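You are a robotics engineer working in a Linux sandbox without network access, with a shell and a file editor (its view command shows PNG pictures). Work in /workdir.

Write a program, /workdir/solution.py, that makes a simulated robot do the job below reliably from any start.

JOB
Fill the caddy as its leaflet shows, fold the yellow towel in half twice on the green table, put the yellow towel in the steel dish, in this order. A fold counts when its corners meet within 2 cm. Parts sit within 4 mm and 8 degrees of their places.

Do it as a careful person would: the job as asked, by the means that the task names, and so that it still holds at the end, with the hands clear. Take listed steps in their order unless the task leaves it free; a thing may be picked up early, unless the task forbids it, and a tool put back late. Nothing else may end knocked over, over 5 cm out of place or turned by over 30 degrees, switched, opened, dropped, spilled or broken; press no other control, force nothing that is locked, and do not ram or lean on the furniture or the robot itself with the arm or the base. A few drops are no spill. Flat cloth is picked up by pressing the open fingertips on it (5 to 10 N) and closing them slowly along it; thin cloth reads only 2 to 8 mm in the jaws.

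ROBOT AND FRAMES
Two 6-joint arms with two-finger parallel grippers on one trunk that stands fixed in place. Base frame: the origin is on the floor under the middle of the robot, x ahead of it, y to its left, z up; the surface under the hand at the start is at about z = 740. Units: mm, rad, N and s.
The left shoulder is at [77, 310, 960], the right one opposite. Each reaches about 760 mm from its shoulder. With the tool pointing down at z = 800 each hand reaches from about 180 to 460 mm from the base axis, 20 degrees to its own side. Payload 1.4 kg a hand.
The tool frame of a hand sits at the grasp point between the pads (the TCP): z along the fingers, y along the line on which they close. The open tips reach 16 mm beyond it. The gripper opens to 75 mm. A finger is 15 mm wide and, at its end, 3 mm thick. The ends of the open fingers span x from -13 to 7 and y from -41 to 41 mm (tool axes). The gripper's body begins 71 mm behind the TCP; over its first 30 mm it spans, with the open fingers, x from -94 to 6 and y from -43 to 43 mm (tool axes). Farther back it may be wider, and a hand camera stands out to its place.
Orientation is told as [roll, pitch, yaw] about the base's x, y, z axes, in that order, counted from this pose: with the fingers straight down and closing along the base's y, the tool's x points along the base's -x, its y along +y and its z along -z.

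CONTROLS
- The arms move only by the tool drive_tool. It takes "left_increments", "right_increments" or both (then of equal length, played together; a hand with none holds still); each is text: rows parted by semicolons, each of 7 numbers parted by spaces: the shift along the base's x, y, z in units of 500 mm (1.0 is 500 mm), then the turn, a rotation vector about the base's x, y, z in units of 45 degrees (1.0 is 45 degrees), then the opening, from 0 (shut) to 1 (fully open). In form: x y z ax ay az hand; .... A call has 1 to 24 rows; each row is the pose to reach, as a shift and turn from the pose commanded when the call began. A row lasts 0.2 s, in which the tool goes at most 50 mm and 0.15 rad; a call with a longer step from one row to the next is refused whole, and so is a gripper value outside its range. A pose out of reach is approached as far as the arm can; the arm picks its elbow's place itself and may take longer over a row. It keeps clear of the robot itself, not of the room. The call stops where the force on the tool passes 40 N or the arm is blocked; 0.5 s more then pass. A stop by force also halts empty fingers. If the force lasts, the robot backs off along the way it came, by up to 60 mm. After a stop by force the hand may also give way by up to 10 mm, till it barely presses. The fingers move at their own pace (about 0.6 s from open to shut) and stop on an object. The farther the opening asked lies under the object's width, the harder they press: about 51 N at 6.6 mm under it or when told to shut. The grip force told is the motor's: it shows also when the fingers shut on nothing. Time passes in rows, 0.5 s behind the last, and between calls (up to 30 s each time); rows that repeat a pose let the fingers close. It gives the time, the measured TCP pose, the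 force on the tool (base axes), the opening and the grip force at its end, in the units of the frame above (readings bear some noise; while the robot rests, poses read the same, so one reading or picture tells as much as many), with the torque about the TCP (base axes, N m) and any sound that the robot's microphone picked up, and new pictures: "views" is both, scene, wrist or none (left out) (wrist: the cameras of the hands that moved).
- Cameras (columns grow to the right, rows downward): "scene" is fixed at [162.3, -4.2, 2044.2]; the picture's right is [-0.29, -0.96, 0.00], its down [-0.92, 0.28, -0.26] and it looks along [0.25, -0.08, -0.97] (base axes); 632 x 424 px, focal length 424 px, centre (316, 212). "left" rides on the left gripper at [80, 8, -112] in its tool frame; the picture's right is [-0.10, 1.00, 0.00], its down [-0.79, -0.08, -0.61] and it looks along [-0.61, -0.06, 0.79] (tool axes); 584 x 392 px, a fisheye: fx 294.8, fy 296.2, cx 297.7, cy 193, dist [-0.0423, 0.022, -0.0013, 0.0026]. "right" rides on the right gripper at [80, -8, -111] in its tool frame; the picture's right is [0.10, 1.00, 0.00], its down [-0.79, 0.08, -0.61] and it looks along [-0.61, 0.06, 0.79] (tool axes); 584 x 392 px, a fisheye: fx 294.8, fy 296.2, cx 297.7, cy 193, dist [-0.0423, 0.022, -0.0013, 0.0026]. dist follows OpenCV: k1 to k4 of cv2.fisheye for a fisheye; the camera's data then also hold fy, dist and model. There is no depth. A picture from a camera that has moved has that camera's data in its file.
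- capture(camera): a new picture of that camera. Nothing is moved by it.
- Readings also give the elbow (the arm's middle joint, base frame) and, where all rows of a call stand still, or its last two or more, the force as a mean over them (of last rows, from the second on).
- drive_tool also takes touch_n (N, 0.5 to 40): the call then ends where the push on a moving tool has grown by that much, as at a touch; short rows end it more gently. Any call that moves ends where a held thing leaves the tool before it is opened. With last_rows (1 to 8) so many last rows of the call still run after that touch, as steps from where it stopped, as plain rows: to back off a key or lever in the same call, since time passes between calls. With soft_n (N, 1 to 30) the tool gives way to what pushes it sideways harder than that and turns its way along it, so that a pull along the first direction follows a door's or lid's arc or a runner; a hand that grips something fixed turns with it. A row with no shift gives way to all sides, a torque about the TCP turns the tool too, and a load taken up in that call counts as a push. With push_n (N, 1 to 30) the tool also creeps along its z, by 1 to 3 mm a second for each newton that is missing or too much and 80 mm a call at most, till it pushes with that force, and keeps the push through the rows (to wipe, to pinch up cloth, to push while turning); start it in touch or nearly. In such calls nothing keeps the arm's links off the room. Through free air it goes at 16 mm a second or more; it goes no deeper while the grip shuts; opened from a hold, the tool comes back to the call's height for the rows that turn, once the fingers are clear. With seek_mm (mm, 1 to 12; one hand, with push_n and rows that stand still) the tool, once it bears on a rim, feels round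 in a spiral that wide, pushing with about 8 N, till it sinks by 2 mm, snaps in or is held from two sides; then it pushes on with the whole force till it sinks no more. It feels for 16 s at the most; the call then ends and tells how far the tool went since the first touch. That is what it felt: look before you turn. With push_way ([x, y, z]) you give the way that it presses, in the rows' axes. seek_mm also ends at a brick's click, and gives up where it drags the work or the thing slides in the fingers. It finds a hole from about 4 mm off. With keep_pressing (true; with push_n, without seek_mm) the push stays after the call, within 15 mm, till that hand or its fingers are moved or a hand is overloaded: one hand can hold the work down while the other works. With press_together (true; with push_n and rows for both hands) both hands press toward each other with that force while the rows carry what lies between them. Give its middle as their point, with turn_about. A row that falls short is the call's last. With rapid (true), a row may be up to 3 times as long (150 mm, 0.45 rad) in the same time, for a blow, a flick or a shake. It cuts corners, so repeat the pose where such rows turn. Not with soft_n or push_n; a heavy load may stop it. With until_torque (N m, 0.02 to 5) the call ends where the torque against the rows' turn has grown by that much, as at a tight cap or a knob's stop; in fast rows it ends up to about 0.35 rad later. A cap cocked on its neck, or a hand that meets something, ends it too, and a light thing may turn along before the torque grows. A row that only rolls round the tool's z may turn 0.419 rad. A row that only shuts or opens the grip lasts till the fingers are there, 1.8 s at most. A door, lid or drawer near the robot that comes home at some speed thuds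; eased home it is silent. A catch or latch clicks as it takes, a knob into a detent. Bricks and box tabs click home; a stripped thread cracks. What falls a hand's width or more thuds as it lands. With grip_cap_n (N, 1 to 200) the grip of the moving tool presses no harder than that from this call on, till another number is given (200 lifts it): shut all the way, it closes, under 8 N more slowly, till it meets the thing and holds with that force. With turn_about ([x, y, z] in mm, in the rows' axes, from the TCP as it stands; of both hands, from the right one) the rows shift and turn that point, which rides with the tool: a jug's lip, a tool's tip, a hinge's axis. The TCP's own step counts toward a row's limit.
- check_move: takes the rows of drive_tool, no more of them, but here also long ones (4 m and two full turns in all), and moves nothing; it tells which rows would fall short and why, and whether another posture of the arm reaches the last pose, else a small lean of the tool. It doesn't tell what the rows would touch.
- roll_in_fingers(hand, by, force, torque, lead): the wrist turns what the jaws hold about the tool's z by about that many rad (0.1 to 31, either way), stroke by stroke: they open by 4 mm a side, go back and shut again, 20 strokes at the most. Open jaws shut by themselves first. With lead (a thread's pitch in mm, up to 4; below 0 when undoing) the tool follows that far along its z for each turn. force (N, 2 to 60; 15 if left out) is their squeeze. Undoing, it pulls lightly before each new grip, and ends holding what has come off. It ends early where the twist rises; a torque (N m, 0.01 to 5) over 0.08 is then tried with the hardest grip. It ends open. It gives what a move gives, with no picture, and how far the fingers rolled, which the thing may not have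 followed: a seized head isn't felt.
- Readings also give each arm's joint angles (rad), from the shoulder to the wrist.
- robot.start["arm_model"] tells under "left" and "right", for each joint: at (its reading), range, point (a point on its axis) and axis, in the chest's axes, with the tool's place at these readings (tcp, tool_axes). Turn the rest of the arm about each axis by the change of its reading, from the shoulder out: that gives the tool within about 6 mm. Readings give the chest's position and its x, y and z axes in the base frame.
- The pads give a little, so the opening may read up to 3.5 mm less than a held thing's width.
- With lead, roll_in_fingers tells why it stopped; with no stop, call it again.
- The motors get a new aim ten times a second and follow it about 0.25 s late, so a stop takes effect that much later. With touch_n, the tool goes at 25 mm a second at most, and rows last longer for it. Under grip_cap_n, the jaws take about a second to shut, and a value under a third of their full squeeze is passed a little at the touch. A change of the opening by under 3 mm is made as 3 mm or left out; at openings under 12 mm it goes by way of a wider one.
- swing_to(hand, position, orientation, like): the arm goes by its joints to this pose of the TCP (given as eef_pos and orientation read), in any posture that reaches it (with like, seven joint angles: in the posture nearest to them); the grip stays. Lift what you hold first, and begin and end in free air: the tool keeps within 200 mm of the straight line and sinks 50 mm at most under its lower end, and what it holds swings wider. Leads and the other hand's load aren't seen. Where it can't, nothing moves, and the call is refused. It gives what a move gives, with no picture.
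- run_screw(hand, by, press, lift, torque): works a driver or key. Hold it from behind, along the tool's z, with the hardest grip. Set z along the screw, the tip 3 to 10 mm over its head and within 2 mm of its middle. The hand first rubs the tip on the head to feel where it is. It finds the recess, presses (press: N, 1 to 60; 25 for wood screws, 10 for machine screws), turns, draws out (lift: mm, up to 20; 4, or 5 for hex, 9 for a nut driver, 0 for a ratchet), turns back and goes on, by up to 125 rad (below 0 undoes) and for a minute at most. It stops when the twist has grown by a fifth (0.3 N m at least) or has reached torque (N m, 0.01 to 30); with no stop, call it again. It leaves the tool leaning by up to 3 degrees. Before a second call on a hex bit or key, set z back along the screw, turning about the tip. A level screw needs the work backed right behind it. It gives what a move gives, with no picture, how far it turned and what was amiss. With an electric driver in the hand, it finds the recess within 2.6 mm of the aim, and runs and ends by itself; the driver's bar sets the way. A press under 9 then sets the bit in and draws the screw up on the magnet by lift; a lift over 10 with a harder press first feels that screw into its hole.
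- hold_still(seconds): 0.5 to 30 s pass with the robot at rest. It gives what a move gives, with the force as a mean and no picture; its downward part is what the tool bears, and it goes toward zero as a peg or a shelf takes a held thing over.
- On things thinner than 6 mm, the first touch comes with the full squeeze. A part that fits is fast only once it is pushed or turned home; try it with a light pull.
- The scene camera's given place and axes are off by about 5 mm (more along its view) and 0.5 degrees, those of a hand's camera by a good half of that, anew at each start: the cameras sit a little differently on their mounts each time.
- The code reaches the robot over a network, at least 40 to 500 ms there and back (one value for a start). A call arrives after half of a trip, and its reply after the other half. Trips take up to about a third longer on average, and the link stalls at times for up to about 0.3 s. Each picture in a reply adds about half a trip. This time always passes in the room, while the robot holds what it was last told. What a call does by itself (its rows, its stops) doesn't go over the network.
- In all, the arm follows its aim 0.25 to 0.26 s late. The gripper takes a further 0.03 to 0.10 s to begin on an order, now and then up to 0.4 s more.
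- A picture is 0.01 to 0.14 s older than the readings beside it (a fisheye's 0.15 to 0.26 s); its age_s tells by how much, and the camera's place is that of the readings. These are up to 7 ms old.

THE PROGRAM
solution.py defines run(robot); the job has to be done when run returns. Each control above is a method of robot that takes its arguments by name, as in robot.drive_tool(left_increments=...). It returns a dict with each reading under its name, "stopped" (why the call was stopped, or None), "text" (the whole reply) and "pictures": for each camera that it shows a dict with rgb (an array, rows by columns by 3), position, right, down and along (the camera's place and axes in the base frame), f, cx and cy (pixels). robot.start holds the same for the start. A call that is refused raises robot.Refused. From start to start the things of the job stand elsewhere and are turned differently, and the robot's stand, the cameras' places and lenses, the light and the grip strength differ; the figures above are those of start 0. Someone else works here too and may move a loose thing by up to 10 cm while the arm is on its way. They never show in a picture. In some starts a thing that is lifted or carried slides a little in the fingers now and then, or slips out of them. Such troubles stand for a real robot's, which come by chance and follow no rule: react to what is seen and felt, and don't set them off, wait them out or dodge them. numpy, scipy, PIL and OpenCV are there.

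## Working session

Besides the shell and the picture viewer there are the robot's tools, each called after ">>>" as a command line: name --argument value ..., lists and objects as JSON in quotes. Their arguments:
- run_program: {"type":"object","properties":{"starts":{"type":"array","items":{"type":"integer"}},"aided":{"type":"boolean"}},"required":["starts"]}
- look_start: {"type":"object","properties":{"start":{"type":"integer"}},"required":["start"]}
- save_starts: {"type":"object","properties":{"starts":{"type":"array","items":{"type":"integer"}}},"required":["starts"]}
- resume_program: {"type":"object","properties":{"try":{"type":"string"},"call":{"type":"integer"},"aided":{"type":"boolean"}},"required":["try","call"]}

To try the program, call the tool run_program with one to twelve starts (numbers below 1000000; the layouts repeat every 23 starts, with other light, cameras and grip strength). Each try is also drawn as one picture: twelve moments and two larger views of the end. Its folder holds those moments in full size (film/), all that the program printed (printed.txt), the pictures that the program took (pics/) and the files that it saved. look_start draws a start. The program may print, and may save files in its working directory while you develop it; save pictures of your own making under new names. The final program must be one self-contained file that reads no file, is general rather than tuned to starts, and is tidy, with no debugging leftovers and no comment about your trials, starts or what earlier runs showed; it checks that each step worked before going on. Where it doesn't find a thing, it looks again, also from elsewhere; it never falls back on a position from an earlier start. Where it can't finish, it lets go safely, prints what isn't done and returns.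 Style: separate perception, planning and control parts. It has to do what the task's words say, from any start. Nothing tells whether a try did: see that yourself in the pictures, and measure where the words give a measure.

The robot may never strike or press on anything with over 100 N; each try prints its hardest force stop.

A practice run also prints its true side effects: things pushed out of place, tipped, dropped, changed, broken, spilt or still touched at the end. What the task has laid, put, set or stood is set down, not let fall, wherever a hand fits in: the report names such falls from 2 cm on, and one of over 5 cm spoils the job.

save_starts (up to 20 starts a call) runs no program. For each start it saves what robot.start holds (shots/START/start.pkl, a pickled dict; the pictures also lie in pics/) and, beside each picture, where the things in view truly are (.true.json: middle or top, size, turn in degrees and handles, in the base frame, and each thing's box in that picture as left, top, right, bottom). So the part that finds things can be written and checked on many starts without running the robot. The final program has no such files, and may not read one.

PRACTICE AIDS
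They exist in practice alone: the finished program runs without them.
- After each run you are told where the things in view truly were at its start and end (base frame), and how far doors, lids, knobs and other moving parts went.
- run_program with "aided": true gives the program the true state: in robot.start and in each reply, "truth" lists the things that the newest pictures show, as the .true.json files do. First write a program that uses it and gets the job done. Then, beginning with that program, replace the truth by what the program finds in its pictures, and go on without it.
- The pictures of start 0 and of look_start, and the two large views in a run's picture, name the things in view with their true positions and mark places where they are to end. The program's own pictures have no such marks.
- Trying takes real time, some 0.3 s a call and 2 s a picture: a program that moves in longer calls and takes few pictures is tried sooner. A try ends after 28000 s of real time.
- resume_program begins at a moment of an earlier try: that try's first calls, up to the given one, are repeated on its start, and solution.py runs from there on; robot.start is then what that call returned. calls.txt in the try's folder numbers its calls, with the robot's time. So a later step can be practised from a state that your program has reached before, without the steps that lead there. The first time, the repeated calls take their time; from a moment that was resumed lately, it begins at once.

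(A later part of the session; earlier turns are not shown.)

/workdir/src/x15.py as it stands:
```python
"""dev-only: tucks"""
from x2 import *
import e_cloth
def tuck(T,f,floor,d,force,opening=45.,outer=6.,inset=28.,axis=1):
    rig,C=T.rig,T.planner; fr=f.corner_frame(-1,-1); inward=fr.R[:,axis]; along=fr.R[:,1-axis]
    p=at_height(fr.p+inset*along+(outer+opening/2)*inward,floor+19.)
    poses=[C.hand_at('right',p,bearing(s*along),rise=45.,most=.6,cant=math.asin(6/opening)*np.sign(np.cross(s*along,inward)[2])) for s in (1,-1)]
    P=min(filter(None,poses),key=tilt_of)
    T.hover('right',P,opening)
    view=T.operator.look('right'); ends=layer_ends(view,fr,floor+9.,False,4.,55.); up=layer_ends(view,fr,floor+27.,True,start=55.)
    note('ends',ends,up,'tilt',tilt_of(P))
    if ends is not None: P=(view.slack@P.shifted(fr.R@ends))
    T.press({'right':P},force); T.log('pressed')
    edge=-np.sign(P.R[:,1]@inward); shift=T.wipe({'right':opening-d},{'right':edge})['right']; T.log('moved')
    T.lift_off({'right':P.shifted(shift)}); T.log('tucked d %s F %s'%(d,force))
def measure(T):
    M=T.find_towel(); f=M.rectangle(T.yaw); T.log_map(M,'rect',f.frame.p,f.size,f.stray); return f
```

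```bash
cd /workdir; cat solution.py; cut -c1-220 runs/077*/dbg.txt | tail -60
```

```text
import sys; sys.path.insert(0,'/workdir/src')
from x15 import *
def run(robot):
    op,T=resume(robot,'/workdir/runs/062_start67/state_r334.pkl'); op.park('left')
    def work():
        f=measure(T); tuck(T,f,TABLE_Z,12.,4.); tuck(T,f,TABLE_Z,16.,7.)
        e_cloth.ENTRY=tuple((a,h,0.) for a,h,b in e_cloth.ENTRY)
        T.stow(measure(T)); f=measure(T)
        tuck(T,f,DISH_FLOOR,14.,3.); tuck(T,f,DISH_FLOOR,20.,6.,52.)
    guard(T,work); print('END',T.st())
338 rect four 3210[296,-189,744] [6,-4,3] [2,-4,9] [8,10,24] max 15 [ 384.9 -122.2  743. ] [200.3 148.7] 2.94
341 ends [-1.  -2.5  0. ] [ 9.  13.5  0. ] tilt 0.13
346 pressed four 3210[296,-189,743] [6,-4,4] [2,-5,11] [8,10,25] max 16  tips dish [ 395. -535.]
349 moved four 3210[297,-186,743] [5,-4,4] [2,-6,10] [9,4,27] max 12  tips dish [ 395. -535.]
352 tucked d 12.0 F 4.0 four 3210[297,-191,744] [5,-5,3] [0,-4,8] [7,6,23] max 12  tips dish [ 395. -535.]
355 ends [-0.5 -5.2  0. ] [8.5 7.  0. ] tilt 0.13
361 pressed four 3210[297,-192,743] [5,-5,3] [1,-5,10] [8,6,26] max 13  tips dish [ 395. -535.]
364 moved four 3210[297,-188,742] [4,-4,2] [1,-4,8] [8,3,36] max 10  tips dish [ 395. -535.]
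367 tucked d 16.0 F 7.0 four 3210[298,-197,743] [5,-7,4] [-1,-5,9] [4,2,23] max 9  tips dish [ 395. -535.]
370 rect four 3210[298,-197,743] [5,-7,4] [-1,-5,9] [4,2,23] max 9 [ 383.1 -127.5  743. ] [201.2 145.8] 2.22
376 dish [ 383.5 -537.   755. ] [ 379.6 -537.4  755. ]
376 stow 1.0 True [0.35, 0.19, 0.19, 0.2, 0.19, 0.19, 0.19, 0.19, 0.19, 0.19]
379 edge right [ 0.1 -4.8  0. ]
384 pinch right 52.0 10.0 tilt 13.84 width 7.6
386 pinched four 3210[298,-190,743] [4,-6,4] [-2,-3,9] [1,8,24] max 14  tips [362. -93. 762.] dish [ 395. -535.]
398 rect four 3210[502,-469,747] [2,3,6] [-7,5,11] [10,17,25] max 22 [ 385.5 -522.8  750. ] [202.2 148.3] 6.26
401 ends [-3.5  1.5  0. ] [16.5 19.5  0. ] tilt 0.13
407 pressed four 3210[501,-468,746] [1,4,3] [-7,5,12] [8,18,22] max 21  tips dish [ 395. -535.]
410 moved four 3210[500,-473,746] [1,3,4] [-7,2,12] [9,11,26] max 18  tips dish [ 395. -535.]
413 tucked d 14.0 F 3.0 four 3210[500,-465,747] [1,3,6] [-8,4,11] [10,14,26] max 21  tips dish [ 395. -535.]
416 ends [-1.5 -2.   0. ] [18.  12.8  0. ] tilt 0.12
422 pressed four 3210[500,-463,746] [1,4,3] [-7,5,11] [9,16,25] max 20  tips dish [ 395. -535.]
425 moved four 3210[498,-468,746] [2,9,3] [-6,4,10] [4,12,34] max 13  tips dish [ 395. -535.]
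428 tucked d 20.0 F 6.0 four 3210[498,-458,747] [0,5,5] [-10,5,11] [7,12,25] max 18  tips dish [ 395. -535.]
```

```bash
cd /workdir; for d in runs/076_start*; do echo "--- $d"; grep -E "MOVE|gap|widths|rect|==.*four|TROUBLE|stow|left |out " $d/dbg.txt | cut -c1-150 | grep -vE "MOVE (drag|haul|tug)" | tail -22; done 2>/dev/null | head -150
```

```text
--- runs/076_start70
539 out four 0123[275,-195,743] [4,-6,7] [-6,-3,10] [-7,12,19] max 21  tips
539 == four 0123[275,-195,743] [4,-6,7] [-6,-3,10] [-7,12,19] max 21
543 rect four 0123[275,-195,743] [4,-6,7] [-6,-3,10] [-7,12,19] max 21 2 (array([ 363.9, -127.8,  743. ]), -0.05, array([208.7, 150.7]), 6)
546 gap right [ 0.  17.2] [-23.  -8. 268.]
552 stow 1.0 True [0.35, 0.19, 0.19, 0.19, 0.19, 0.19, 0.19, 0.26, 0.61, 0.2]
578 rect four 0213[501,-541,747] [-16,0,5] [2,0,6] [-15,23,16] max 29 2 (array([ 395.1, -584.5,  750. ]), 2.86, array([211.1, 148.3]), 8)
581 gap right [ 0. 25.] [-51. -74. 230.]
581 MOVE back
604 rect pairs [455,-193,743][7,-270,1] [476,87,744][-12,23,10] 1 (array([414.2, -37.7, 743. ]), 2.74, array([184. , 219.8]), 27)
604 MOVE unfold
615 sight left None
621 pinch left 40.0 5.0 tilt 17.1 width 0.0
630 sight left None
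636 pinch left 36.0 3.0 tilt 17.1 width 0.0
645 sight left None
651 pinch left 44.0 6.5 tilt 17.1 width 2.4
680 sight left (array([-0.4, -2.5,  0.1]), 0.4)
686 pinch left 40.0 7.0 tilt 9.75 width 2.6
698 widths [(2.6, True), (2.6, True)]
709 lower left (array([294.8,  69.1, 742.9]), 0.4, array([ 6.5, -7.6, -0. ]))
713 lower left (array([296.8,  69. , 742.9]), 0.5, array([ 6.8, -7.3,  0. ]))
722 left pairs [296,69,743][-1,-8,12] [283,-208,743][-4,0,7]  tips
--- runs/076_start71
448 widths [(3.6, False), (4.6, False)]
473 sight left (array([-0.1, -1.9,  0.4]), 0.4)
478 pinch left 40.0 7.0 tilt 9.75 width 3.1
491 widths [(3.0, True), (7.0, False)]
533 sight left (array([-0.5, -1.7,  0.5]), 0.6)
539 pinch left 40.0 7.0 tilt 9.75 width 2.9
539 widths [(2.9, True), (3.9, True)]
550 lower left (array([297.2,  56.5, 743.1]), 0.5, array([ 7.1, -7.1,  0. ]))
554 lower left (array([297.2,  56.4, 743. ]), 0.6, array([ 7.1, -7.1,  0. ]))
563 left pairs [297,61,743][-1,-8,7] [301,-216,743][4,-4,4]  tips
570 rect pairs [297,61,743][-1,-8,7] [301,-216,743][4,-4,4] 1 (array([393.7, -79.8, 743. ]), 0.01, array([199.5, 285. ]), 4)
573 gap left [0.5 8. ] [-38. -79. 270.]
576 gap right [5.8 1.5] [-25.   0. 268.]
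590 edge left [-0.   1.2  0. ]
594 scoop left 4.5
613 out four 2301[297,-209,743] [1,-4,5] [-2,-12,13] [-4,0,21] max 12  tips
613 == four 2301[297,-209,743] [1,-4,5] [-2,-12,13] [-4,0,21] max 12
617 rect four 2301[297,-209,743] [1,-4,5] [-2,-12,13] [-4,0,21] max 12 2 (array([ 384.6, -143.2,  743. ]), 0.05, array([204.7, 151.1]), 5)
620 gap right [ 0.5 14. ] [-26.   0. 271.]
626 stow 1.0 True [0.35, 0.19, 0.19, 0.05, 0.35, 0.22, 0.19, 0.19, 0.26, 0.61, 0.19]
650 rect four 2301[492,-328,747] [-1,2,5] [-9,-5,12] [-7,-1,21] max 11 2 (array([ 394.8, -380.3,  750. ]), 3.05, array([214.3, 145.4]), 6)
653 gap right [6.5 6. ] [-98.  -9. 270.]
--- runs/076_start72
599 sight left (array([ 0.4,  1.5, -0.2]), 3.2)
605 pinch left 40.0 7.0 tilt 9.75 width 3.4
605 widths [(3.4, False), (3.3, True)]
634 sight left (array([-0.8, -1.9, -0.1]), 0.3)
640 pinch left 40.0 7.0 tilt 9.75 width 3.1
653 widths [(3.1, True), (3.5, True)]
664 lower left (array([309.6,   9.5, 742.8]), 0.7, array([ 7.7, -6.4,  0. ]))
668 lower left (array([310.1,   9.6, 742.9]), 0.7, array([ 6.7, -7.4, -0. ]))
677 left pairs [310,12,743][0,-16,10] [336,-264,743][-20,2,3]  tips
684 rect pairs [310,12,743][-2,-16,10] [336,-264,743][-20,5,3] 1 (array([ 417.1, -120.4,  743. ]), 0.08, array([197., 279.]), 7)
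687 gap left [ 3. 20.] [-39. -75. 268.]
690 gap right [2.  1.8] [-27.   7. 269.]
704 edge left [ 0.1 -1.6  0. ]
708 scoop left 5.4
723 out four 3210[335,-260,743] [-19,2,1] [-5,4,12] [-8,14,13] max 19  tips
723 == four 3210[335,-260,743] [-19,1,1] [-5,3,12] [-9,14,13] max 19
727 rect four 3210[335,-260,743] [-19,1,1] [-5,3,12] [-9,14,13] max 19 2 (array([ 420.3, -184.6,  743. ]), 0.05, array([206.2, 144.3]), 6)
730 gap right [ 5.8 17.2] [-29.   6. 270.]
736 stow 1.0 True [0.44, 0.19, 0.22, 0.31, 0.24, 0.19, 0.19, 0.19, 0.19, 0.19, 0.56, 0.61]
761 rect four 3210[364,-533,747] [-19,1,4] [-3,0,12] [-21,27,17] max 34 2 (array([ 302.7, -612.5,  750. ]), -3.09, array([206.6, 148.2]), 11)
764 gap right [ 0.2 25.5] [-80.  36. 270.]
764 MOVE back
--- runs/076_start73
566 rect pairs [330,83,743][-11,-15,6] [312,-192,745][0,-4,6] 1 (array([406.8, -54.7, 743. ]), -0.02, array([201.8, 279.5]), 4)
569 gap left [ 0.8 11. ] [ 51. -88. 272.]
572 gap right [2.8 1.8] [-23.  -5. 268.]
586 edge left [-0.  -0.3  0. ]
589 scoop left 2.9
609 out four 3210[310,-189,744] [0,-5,5] [-11,6,17] [0,15,21] max 20  tips
609 == four 3210[310,-189,744] [0,-5,5] [-11,6,17] [1,15,21] max 20
613 rect four 3210[310,-189,744] [0,-5,5] [-11,6,17] [1,15,21] max 20 2 (array([ 400., -119.,  743.]), -0.03, array([202.5, 146.3]), 4)
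616 gap right [ 8.  21.5] [-22.  -4. 271.]
616 MOVE back
638 rect pairs [317,89,743][-2,-5,6] [312,-178,745][0,-5,5] 1 (array([394.6, -41.1, 743. ]), 0.05, array([199.3, 272.7]), 8)
641 gap left [0.8 6.2] [  6. -82. 232.]
644 gap right [2.5 1.5] [-21.  -7. 270.]
658 edge left [-0.   0.8  0. ]
661 scoop left 4.2
680 out four 3210[314,-186,744] [0,-5,5] [4,-4,15] [5,13,19] max 19  tips
680 == four 3210[314,-186,744] [0,-5,5] [4,-4,15] [6,13,19] max 19
684 rect four 3210[314,-186,744] [0,-5,5] [4,-4,15] [6,13,19] max 19 2 (array([ 396.4, -104.6,  743. ]), 0.11, array([200., 148.]), 3)
687 gap right [ 3.2 18.5] [-25.  -2. 272.]
693 stow 1.0 True [0.53, 0.19, 0.09, 0.35, 0.22, 0.19, 0.19, 0.19, 0.56, 0.61]
717 rect four 3210[510,-485,747] [-3,1,5] [-11,6,14] [-2,17,17] max 17 2 (array([ 405.1, -521.2,  750. ]), 2.84, array([210.4, 141.8]), 7)
720 gap right [ 5.  18.8] [-43. -75. 233.]
--- runs/076_start74
509 widths [(3.8, False), (2.4, True)]
537 sight left (array([ 1.3, -4.8,  0.1]), 0.2)
543 pinch left 40.0 7.0 tilt 9.75 width 3.5
556 widths [(3.1, True), (2.1, True)]
567 lower left (array([313.2, -13. , 742.8]), 0.3, array([ 6.3, -7.7, -0. ]))
571 lower left (array([315. , -12.9, 742.7]), 0.4, array([ 7.1, -7.1,  0. ]))
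580 left pairs [318,-11,746][6,-12,4] [274,-284,743][-2,1,6]  tips
591 rect pairs [318,-11,746][7,-12,4] [274,-284,743][-2,1,6] 1 (array([ 383.1, -168.4,  743. ]), -0.2, array([199.2, 283. ]), 4)
591 MOVE unfold
602 sight left (array([  0.1, -19.3,   0.5]), 0.0)
608 pinch left 40.0 5.0 tilt 0.0 width 5.2
649 sight left (array([ 1.3, -1.7, -0.3]), 0.4)
655 pinch left 40.0 7.0 tilt 9.75 width 2.4
655 widths [(2.4, True), (2.4, True)]
666 lower left (array([251.1, -61.5, 743. ]), 0.9, array([ 7.6, -6.5, -0. ]))
676 lower left (array([247.4, -56.2, 743. ]), 0.4, array([ 7.4, -6.8, -0. ]))
680 lower left (array([248.9, -56.3, 742.8]), 0.5, array([ 7.1, -7. ,  0. ]))
689 left pairs [256,-56,743][-1,-6,13] [246,-330,743][-2,1,6]  tips
697 rect pairs [256,-56,743][-2,-6,13] [246,-330,743][-2,1,6] 1 (array([ 338.4, -197.2,  743. ]), -0.04, array([200.7, 281.9]), 4)
697 MOVE unfold
708 sight left (array([ 6. , -6.7,  0.3]), 0.0)
714 pinch left 40.0 5.0 tilt 0.0 width 4.9
--- runs/076_start75
465 gap left [ 0.2 10.8] [-50. -44. 231.]
468 gap right [2.  1.5] [-27.  -0. 270.]
481 edge left [ 0.1 -1.3  0. ]
484 scoop left 6.2
503 out four 1032[323,-192,743] [-2,-5,13] [10,-2,21] [7,29,43] max 35  tips
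503 == four 1032[323,-192,743] [-2,-5,13] [10,-3,21] [8,29,43] max 35
507 rect four 1032[323,-192,743] [-2,-5,13] [10,-3,21] [8,29,43] max 35 2 (array([ 420.3, -116.2,  743. ]), 0.02, array([198.3, 156.2]), 7)
510 gap right [15.5 33.2] [-24.  -4. 269.]
510 MOVE back
532 rect pairs [301,105,749][24,-277,14] [325,-166,743][-1,-5,11] 1 (array([408.9, -42.1, 743. ]), -0.04, array([204.8, 231.8]), 30)
532 MOVE unfold
574 TROUBLE the right hand does not get hold of the towel's corner
581 rect pairs [289,96,748][34,-266,15] [326,-174,743][-3,14,10] 1 (array([404.7, -41.8, 743. ]), 0.02, array([202.4, 241.7]), 33)
581 MOVE unfold
607 sight left (array([51.9, -1.3,  0.1]), 0.0)
613 pinch left 40.0 5.0 tilt 0.0 width 8.6
622 sight left (array([  5. , -16.9,  -0. ]), 0.0)
628 pinch left 36.0 3.0 tilt 0.0 width 3.7
681 TROUBLE the left hand cannot get at the towel
697 sight left (array([ 1.4,  0.7, -0.1]), 0.6)
703 pinch left 40.0 7.0 tilt 20.48 width 5.1
716 widths [(5.0, True), (2.5, True)]
--- runs/076_start76
397 pinch left 36.0 3.0 tilt 0.0 width 0.0
406 sight left (array([  7.4, -40.6,   0.1]), 0.0)
411 pinch left 44.0 6.5 tilt 0.0 width 2.4
439 sight left (array([ 1.3, -0.3, -0.3]), 0.3)
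443 pinch left 40.0 7.0 tilt 9.75 width 2.4
455 widths [(2.4, True), (2.6, True)]
466 lower left (array([289.3,  68. , 743. ]), 1.7, array([ 6.8, -7.3, -0. ]))
476 lower left (array([286.2,  77.2, 743.1]), 0.4, array([ 6.7, -7.4, -0. ]))
480 lower left (array([287. ,  76.9, 743. ]), 0.5, array([ 7. , -7.2, -0. ]))
489 left pairs [287,82,743][-2,-10,7] [277,-194,743][1,-3,10]  tips
496 rect pairs [287,82,743][-2,-10,7] [277,-194,743][1,-3,10] 1 (array([378.7, -62. , 743. ]), -0.05, array([201. , 279.2]), 7)
```

```bash
cd /workdir; for s in 70 71 72 73 74 75 76 77 78 79 80 81; do d=runs/076_start$s; echo "--- $s"; grep -E "MOVE|widths|TROUBLE|^[0-9]+ left pairs" $d/dbg.txt | awk '/left pairs/{print $1,"FOLD1"; exit} {print}' | sed -e "s/MOVE //; s/'//g; s/, /,/g" | cut -c1-105; done 2>/dev/null
```

```text
--- 70
189 haul right [536,-246] [369,-77]
204 drag right behind 1/-1.9 [399,-229] [603,-249] None
226 drag right ahead 1/-1.2 [591,-333] [456,66] None
248 tug right behind 2/-2.2 [425,-186] [549,-223] [345.1 -79.8 743. ]
260 TROUBLE the left hand cannot get at the towel
274 pair (3/-1.9,[603,-5]) (2/-1.8,[577,-246])
292 widths [(2.9,False),(2.9,False)]
313 pair (3/-1.5,[595,73]) (2/-1.3,[696,-232])
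331 widths [(2.4,False),(6.0,False)]
352 pair (3/-1.3,[617,39]) (2/-1.0,[687,-208])
370 widths [(2.9,False),(2.9,False)]
391 tug right behind -/-1.8 [385,56] [249,-241] [339.1 -14.3 743. ]
413 widths [(2.4,True),(5.8,True)]
437 tug left ahead 2/-1.9 [258,-32] [281,-35] [ 316.7 -284.8  743. ]
461 widths [(2.4,True),(2.9,True)]
485 FOLD1
--- 71
175 drag right behind 2/-1.2 [555,-196] [696,-217] None
203 pair (-/1.4,[616,37]) (2/-1.3,[728,-220])
221 widths [(3.1,False),(4.6,False)]
243 drag right behind 1/-1.7 [418,-241] [471,110] None
270 tug right behind 2/-1.6 [440,-131] [520,-219] [396.9 -10.3 743. ]
291 widths [(4.3,True),(3.1,True)]
315 FOLD1
--- 72
204 drag right behind 2/-1.6 [347,-473] [554,-461] None
226 pair (-/2.2,[265,-287]) (1/-1.4,[302,-495])
259 widths [(4.4,False),(2.7,False)]
284 pair (3/0.3,[459,-55]) (2/-2.0,[498,-308])
302 widths [(4.1,False),(2.7,False)]
326 pair (3/-1.5,[401,-30]) (2/-0.2,[659,-259])
343 widths [(2.7,False),(3.5,False)]
367 pair (0/-2.1,[429,28]) (1/-1.3,[435,-356])
384 widths [(4.0,False),(3.1,False)]
408 pair (3/-0.8,[461,74]) (-/-0.9,[662,-231])
426 widths [(3.5,False),(3.3,False)]
451 haul right [513,-130] [368,-128]
469 drag right behind 1/-1.2 [535,-193] [469,-243] None
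490 drag right behind -/-0.3 [505,-37] [469,-272] None
512 pair (-/-0.5,[328,-240]) (3/-1.7,[557,-302])
531 widths [(3.8,False),(2.9,False)]
552 drag right behind -/-0.9 [418,-340] [416,58] None
582 tug right behind 3/-1.6 [387,-146] [495,-250] [327.7 -70.9 743. ]
605 widths [(3.4,False),(3.3,True)]
630 tug left ahead 1/-2.0 [276,-29] [373,-48] [ 318.8 -291.7  743. ]
653 widths [(3.1,True),(3.5,True)]
677 FOLD1
--- 73
175 drag right behind 2/-1.8 [449,-331] [644,-369] None
200 drag right behind 1/-1.6 [400,-361] [413,56] None
225 pair (1/-0.2,[396,65]) (-/0.8,[402,-214])
242 widths [(7.0,False),(2.9,False)]
267 tug right behind 3/-2.3 [372,-210] [390,-193] [334.8  48.7 743. ]
290 widths [(2.9,True),(2.4,True)]
313 FOLD1
--- 74
24 TROUBLE things have been moved near the bowl
36 TROUBLE the bowl has slipped out of the fingers
89 TROUBLE the bowl cannot be found
133 TROUBLE the bowl cannot be found
177 TROUBLE the bowl cannot be found
221 TROUBLE the bowl cannot be found
265 TROUBLE the bowl cannot be found
282 drag right behind 2/-0.3 [427,-371] [626,-412] None
307 drag right behind 1/-1.7 [380,-393] [405,46] None
337 tug right behind 2/-1.5 [271,-172] [349,-203] [338.6  41.1 743. ]
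360 widths [(3.5,True),(2.8,True)]
384 FOLD1
--- 75
181 drag right behind 2/-1.0 [432,-241] [632,-268] None
206 drag right behind 1/-1.6 [386,-287] [415,55] None
229 tug right behind 2/-1.9 [295,-166] [359,-269] [303.2 -33.  743. ]
250 widths [(2.8,True),(2.5,True)]
274 FOLD1
--- 76
180 drag right behind 2/-0.7 [489,-364] [692,-372] None
205 drag right ahead 1/-1.4 [452,-406] [495,50] None
231 tug right behind 2/-1.6 [346,-143] [408,-310] [339.8 -76.6 743. ]
252 widths [(2.9,True),(2.4,True)]
276 FOLD1
--- 77
195 drag right behind 2/-0.8 [410,-239] [616,-268] None
217 drag right behind 1/-1.0 [366,-277] [414,55] None
241 tug right behind 2/-1.0 [331,-185] [478,-295] [ 295.9 -126.7  743. ]
262 widths [(3.4,True),(2.4,True)]
286 FOLD1
--- 78
72 TROUBLE the bowl does not go into its seat
210 drag right behind 2/-0.8 [489,-358] [685,-298] None
233 drag right ahead 1/-1.3 [466,-415] [494,-14] None
259 tug right behind -/-0.8 [477,-268] [586,-336] [ 412.2 -156.7  743. ]
282 widths [(4.4,False),(4.2,True)]
303 tug right behind 3/-1.8 [312,-248] [450,-284] [372.5 -51.1 743. ]
326 widths [(4.2,False),(2.3,True)]
350 pair (0/1.5,[585,45]) (3/-1.0,[577,-218])
366 widths [(4.4,False),(2.5,False)]
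386 tug right behind 2/-2.0 [298,-171] [435,-291] [286.5 -96.1 743. ]
412 widths [(3.6,False),(3.8,True)]
429 tug right behind 1/-1.6 [368,-231] [532,-333] [ 318.9 -186.8  743. ]
452 widths [(4.6,False),(2.5,True)]
469 pair (-/-1.3,[580,45]) (2/-1.9,[360,-207])
487 widths [(6.5,False),(3.6,False)]
507 pair (3/-1.2,[572,69]) (-/-2.0,[452,-236])
525 widths [(3.8,False),(5.0,False)]
542 haul right [499,-77] [367,-155]
558 drag right ahead -/-1.0 [539,-226] [640,-100] None
582 drag right behind 3/-1.4 [438,19] [316,117] None
610 pair (3/-0.5,[310,141]) (-/-0.6,[566,-60])
627 widths [(4.2,False),(8.8,False)]
644 haul right [483,-102] [369,-154]
660 pair (3/-0.3,[485,-74]) (-/-0.6,[538,-227])
677 widths [(5.0,False),(4.4,False)]
702 pair (3/-0.3,[590,6]) (-/-0.2,[553,-256])
720 widths [(4.6,False),(3.8,False)]
--- 79
74 TROUBLE the fingers have not got round the wax
182 drag right behind 2/-0.9 [481,-297] [678,-265] None
203 drag right behind 1/-1.8 [445,-350] [415,56] None
226 tug right behind 2/-1.4 [324,-170] [398,-265] [316.2 -37.  743. ]
247 widths [(2.8,True),(3.1,True)]
271 FOLD1
--- 80
159 TROUBLE the flask does not go into its seat
196 drag right behind 2/-0.7 [442,-253] [667,-274] None
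221 drag right behind 1/-1.8 [417,-276] [465,60] None
245 tug right behind 2/-1.5 [397,-205] [476,-292] [364.2 -78.8 743. ]
262 TROUBLE the hems other corner does not lie free
272 pair (1/-2.2,[324,-212]) (2/-1.8,[480,-332])
280 TROUBLE the left hand has no free way
292 pair (-/0.2,[578,36]) (1/-1.5,[323,-211])
310 widths [(4.5,False),(3.2,False)]
334 tug left ahead 0/-1.1 [532,108] [608,202] [491.7 -13.9 743. ]
360 widths [(2.9,True),(6.2,False)]
384 drag right behind 3/-1.2 [472,-8] [322,-156] None
408 pair (0/-0.8,[462,74]) (3/-1.0,[262,-117])
425 widths [(3.5,False),(3.2,False)]
449 tug right behind 2/-1.7 [408,-177] [426,-161] [367.8  80.7 743. ]
470 widths [(2.5,True),(3.2,True)]
494 FOLD1
--- 81
182 drag right behind 2/-1.3 [505,-464] [658,-477] None
207 drag right ahead 1/-1.2 [423,-484] [492,22] None
237 tug right behind -/-0.2 [349,-191] [427,-319] [333.6 -94.  743. ]
258 widths [(4.3,False),(3.8,False)]
283 tug left ahead 0/-0.9 [310,-51] [334,-55] [ 365.8 -305.7  743. ]
304 widths [(2.2,True),(2.4,True)]
328 FOLD1
```

```bash
cd /workdir; for s in 70 71 72 73 76 77 79 80 81; do d=runs/076_start$s; echo "--- $s"; grep -E -A14 "^[0-9]+ dish " $d/dbg.txt | grep -E "^[0-9]+ (dish|rect|gap|MOVE)" | sed -e "s/array//g; s/  */ /g" | cut -c1-190; done; grep -E "pull|push" runs/076_start78/dbg.txt | cut -c1-200; ls runs/076_start78 | head -30
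```

```text
--- 70
552 dish [ 382.5 -587.8 755. ] [ 386.1 -588.9 755. ]
578 rect four 0213[501,-541,747] [-16,0,5] [2,0,6] [-15,23,16] max 29 2 (([ 395.1, -584.5, 750. ]), 2.86, ([211.1, 148.3]), 8)
581 gap right [ 0. 25.] [-51. -74. 230.]
581 MOVE back
604 rect pairs [455,-193,743][7,-270,1] [476,87,744][-12,23,10] 1 (([414.2, -37.7, 743. ]), 2.74, ([184. , 219.8]), 27)
604 MOVE unfold
--- 71
626 dish [ 386.7 -392.9 755. ] [ 386.1 -392.7 755. ]
650 rect four 2301[492,-328,747] [-1,2,5] [-9,-5,12] [-7,-1,21] max 11 2 (([ 394.8, -380.3, 750. ]), 3.05, ([214.3, 145.4]), 6)
653 gap right [6.5 6. ] [-98. -9. 270.]
--- 72
736 dish [ 297.5 -639.4 755. ] [ 293.7 -639.7 755. ]
761 rect four 3210[364,-533,747] [-19,1,4] [-3,0,12] [-21,27,17] max 34 2 (([ 302.7, -612.5, 750. ]), -3.09, ([206.6, 148.2]), 11)
764 gap right [ 0.2 25.5] [-80. 36. 270.]
764 MOVE back
--- 73
375 dish [ 392.1 -529.2 755. ] [ 388.9 -528.9 755. ]
399 rect four 2301[516,-481,747] [-1,-2,8] [-1,-5,15] [9,11,26] max 18 2 (([ 406.4, -520.8, 750. ]), 2.87, ([202. , 141.7]), 6)
402 gap right [ 6.2 22. ] [-43. -75. 234.]
402 MOVE back
424 rect pairs [504,-185,743][-5,-25,0] [460,103,745][1,16,4] 1 (([390.6, -53.2, 743. ]), -3.08, ([199. , 265.7]), 32)
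424 MOVE unfold
693 dish [ 388.9 -528.9 755. ] [ 389.1 -533. 755. ]
717 rect four 3210[510,-485,747] [-3,1,5] [-11,6,14] [-2,17,17] max 17 2 (([ 405.1, -521.2, 750. ]), 2.84, ([210.4, 141.8]), 7)
720 gap right [ 5. 18.8] [-43. -75. 233.]
--- 76
548 dish [ 385.5 -586.1 755. ] [ 385.9 -586.7 755. ]
572 rect four 2301[498,-512,747] [1,-1,6] [-9,-1,13] [1,9,22] max 14 2 (([ 392.3, -570.3, 750. ]), 3.01, ([205.3, 150.4]), 7)
575 gap right [12. 16.5] [-49. -74. 232.]
--- 77
--- 79
328 dish [ 392.1 -483.1 755. ] [ 389.4 -483.4 755. ]
353 rect four 3210[478,-383,747] [-6,4,4] [-14,7,18] [7,30,20] max 31 2 (([ 394.6, -454.1, 750. ]), -3.13, ([208.6, 151.8]), 8)
356 gap right [22.2 26.2] [-82. 2. 230.]
356 MOVE back
377 rect pairs [526,-164,744][1,22,0] [480,100,749][18,19,6] 1 (([409.4, -60.9, 743. ]), -2.97, ([195.9, 291.6]), 6)
377 MOVE unfold
524 dish [ 389.4 -483.4 755. ] [ 389.5 -487.5 755. ]
549 rect four 3210[487,-411,747] [-3,-1,5] [-14,-7,16] [-6,19,19] max 28 2 (([ 398.8, -462.6, 750. ]), 2.99, ([208.6, 149.6]), 10)
552 gap right [ 5.5 32. ] [-72. -73. 270.]
552 MOVE back
574 rect pairs [466,95,746][-14,31,11] [453,81,743][4,261,33] 1 (([393.4, -34. , 743. ]), 3.13, ([182.6, 234.8]), 25)
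574 MOVE unfold
--- 80
--- 81
388 dish [ 418. -626.5 755. ] [ 416.4 -626.7 755. ]
414 rect four 2301[527,-601,747] [-2,1,6] [-4,-5,12] [1,8,21] max 14 2 (([ 451.3, -615.6, 750. ]), 2.77, ([219.6, 144.8]), 23)
414 MOVE back
437 rect pairs [459,20,743][-5,236,13] [468,27,746][5,1,12] 1 (([414.5, -51.7, 743. ]), 2.82, ([179.7, 196.8]), 33)
437 MOVE pair ('0/-0.6', [479, 41]) ('2/-0.9', [482, -215])
26 pull [25.5 30.   0. ] 19.1 [-0.2 -0.2  0.3]
31 pulled [239.2 177.3   4.6]
calls.txt
dbg.txt
film
film.png
log.pkl
map_210.pkl
map_233.pkl
map_259.pkl
map_273.pkl
map_303.pkl
map_317.pkl
map_350.pkl
map_386.pkl
map_399.pkl
map_403.pkl
map_429.pkl
map_443.pkl
map_469.pkl
map_507.pkl
map_542.pkl
map_558.pkl
map_582.pkl
map_610.pkl
map_644.pkl
map_660.pkl
map_702.pkl
pics
printed.txt
solution.py
state_caddy.pkl
```

```bash
cd /workdir; for s in 70 71 72 73 76 79 81; do d=runs/076_start$s; echo "--- $s"; grep -E -B6 -A8 "^[0-9]+ dish " $d/dbg.txt | grep -E "^[0-9]+ (stow|rect four|pinch|edge)" | sed -e "s/array//g; s/  */ /g; s/ 2 ((.*//; s/tips.*//" | cut -c1-130; done
```

```text
--- 70
543 rect four 0123[275,-195,743] [4,-6,7] [-6,-3,10] [-7,12,19] max 21
552 stow 1.0 True [0.35, 0.19, 0.19, 0.19, 0.19, 0.19, 0.19, 0.26, 0.61, 0.2]
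555 edge right [-0.5 -9.2 0. ]
561 pinch right 52.0 10.0 tilt 15.73 width 8.4
563 pinched four 0123[274,-183,743] [4,-6,6] [-8,-2,9] [-7,12,19] max 21 
578 rect four 0213[501,-541,747] [-16,0,5] [2,0,6] [-15,23,16] max 29
--- 71
617 rect four 2301[297,-209,743] [1,-4,5] [-2,-12,13] [-4,0,21] max 12
626 stow 1.0 True [0.35, 0.19, 0.19, 0.05, 0.35, 0.22, 0.19, 0.19, 0.26, 0.61, 0.19]
629 edge right [ 0.6 -13.2 0. ]
635 pinch right 52.0 10.0 tilt 13.84 width 8.4
637 pinched four 2301[298,-198,743] [0,-4,5] [-4,-11,13] [-5,2,20] max 13 
650 rect four 2301[492,-328,747] [-1,2,5] [-9,-5,12] [-7,-1,21] max 11
--- 72
727 rect four 3210[335,-260,743] [-19,1,1] [-5,3,12] [-9,14,13] max 19
736 stow 1.0 True [0.44, 0.19, 0.22, 0.31, 0.24, 0.19, 0.19, 0.19, 0.19, 0.19, 0.56, 0.61]
740 edge right [ 0.1 -2.8 0. ]
746 pinch right 52.0 10.0 tilt 17.88 width 7.5
748 pinched four 3210[335,-255,743] [-19,1,2] [-5,3,12] [-8,15,12] max 19 
761 rect four 3210[364,-533,747] [-19,1,4] [-3,0,12] [-21,27,17] max 34
--- 73
366 rect four 2301[316,-190,743] [0,-4,8] [-2,-2,16] [0,13,27] max 17
375 stow 1.0 True [0.35, 0.19, 0.09, 0.35, 0.2, 0.19, 0.19, 0.19, 0.61, 0.51]
379 edge right [-0.1 -3. 0. ]
385 pinch right 52.0 10.0 tilt 13.84 width 8.1
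387 pinched four 2301[317,-185,743] [0,-3,8] [-2,-1,14] [0,12,25] max 15 
399 rect four 2301[516,-481,747] [-1,-2,8] [-1,-5,15] [9,11,26] max 18
684 rect four 3210[314,-186,744] [0,-5,5] [4,-4,15] [6,13,19] max 19
693 stow 1.0 True [0.53, 0.19, 0.09, 0.35, 0.22, 0.19, 0.19, 0.19, 0.56, 0.61]
697 edge right [ 0.3 -2.5 0. ]
702 pinch right 52.0 10.0 tilt 17.88 width 8.6
704 pinched four 3210[309,-171,743] [0,-5,5] [2,-4,16] [6,13,18] max 19 
717 rect four 3210[510,-485,747] [-3,1,5] [-11,6,14] [-2,17,17] max 17
--- 76
539 rect four 2301[274,-190,743] [1,-2,6] [-7,-2,12] [2,9,23] max 14
548 stow 1.0 True [0.4, 0.19, 0.19, 0.19, 0.19, 0.19, 0.19, 0.19, 0.26, 0.61, 0.2]
551 edge right [-0.1 -3.2 0. ]
557 pinch right 52.0 10.0 tilt 15.73 width 8.4
559 pinched four 2301[274,-178,743] [1,-3,6] [-8,-1,12] [2,8,24] max 13 
572 rect four 2301[498,-512,747] [1,-1,6] [-9,-1,13] [1,9,22] max 14
--- 79
319 rect four 3210[336,-200,743] [-3,3,5] [-7,5,20] [3,16,21] max 16
328 stow 1.0 True [0.53, 0.19, 0.09, 0.09, 0.31, 0.19, 0.19, 0.19, 0.26, 0.61, 0.19]
332 edge right [ 0.8 -7.9 0. ]
338 pinch right 52.0 10.0 tilt 17.88 width 7.4
340 pinched four 3210[335,-191,743] [-4,3,5] [-9,7,19] [2,16,19] max 16 
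353 rect four 3210[478,-383,747] [-6,4,4] [-14,7,18] [7,30,20] max 31
515 rect four 3210[336,-206,743] [1,-4,5] [-7,-4,19] [1,3,24] max 11
524 stow 1.0 True [0.35, 0.19, 0.09, 0.1, 0.28, 0.19, 0.19, 0.19, 0.56, 0.61]
528 edge right [ 0.9 -9.8 0. ]
534 pinch right 52.0 10.0 tilt 12.3 width 7.8
536 pinched four 3210[335,-193,743] [0,-4,5] [-8,-3,17] [-2,4,19] max 10 
549 rect four 3210[487,-411,747] [-3,-1,5] [-14,-7,16] [-6,19,19] max 28
--- 81
379 rect four 2301[294,-219,743] [-2,-3,6] [-1,-11,11] [-3,0,21] max 11
388 stow 1.0 True [0.53, 0.19, 0.14, 0.31, 0.22, 0.19, 0.19, 0.19, 0.19, 0.61, 0.51]
391 edge right [ -0. -15.7 0. ]
396 pinch right 52.0 10.0 tilt 17.88 width 8.4
398 pinched four 2301[292,-209,743] [-2,-3,6] [-1,-11,11] [-3,2,22] max 13 
414 rect four 2301[527,-601,747] [-2,1,6] [-4,-5,12] [1,8,21] max 14
```

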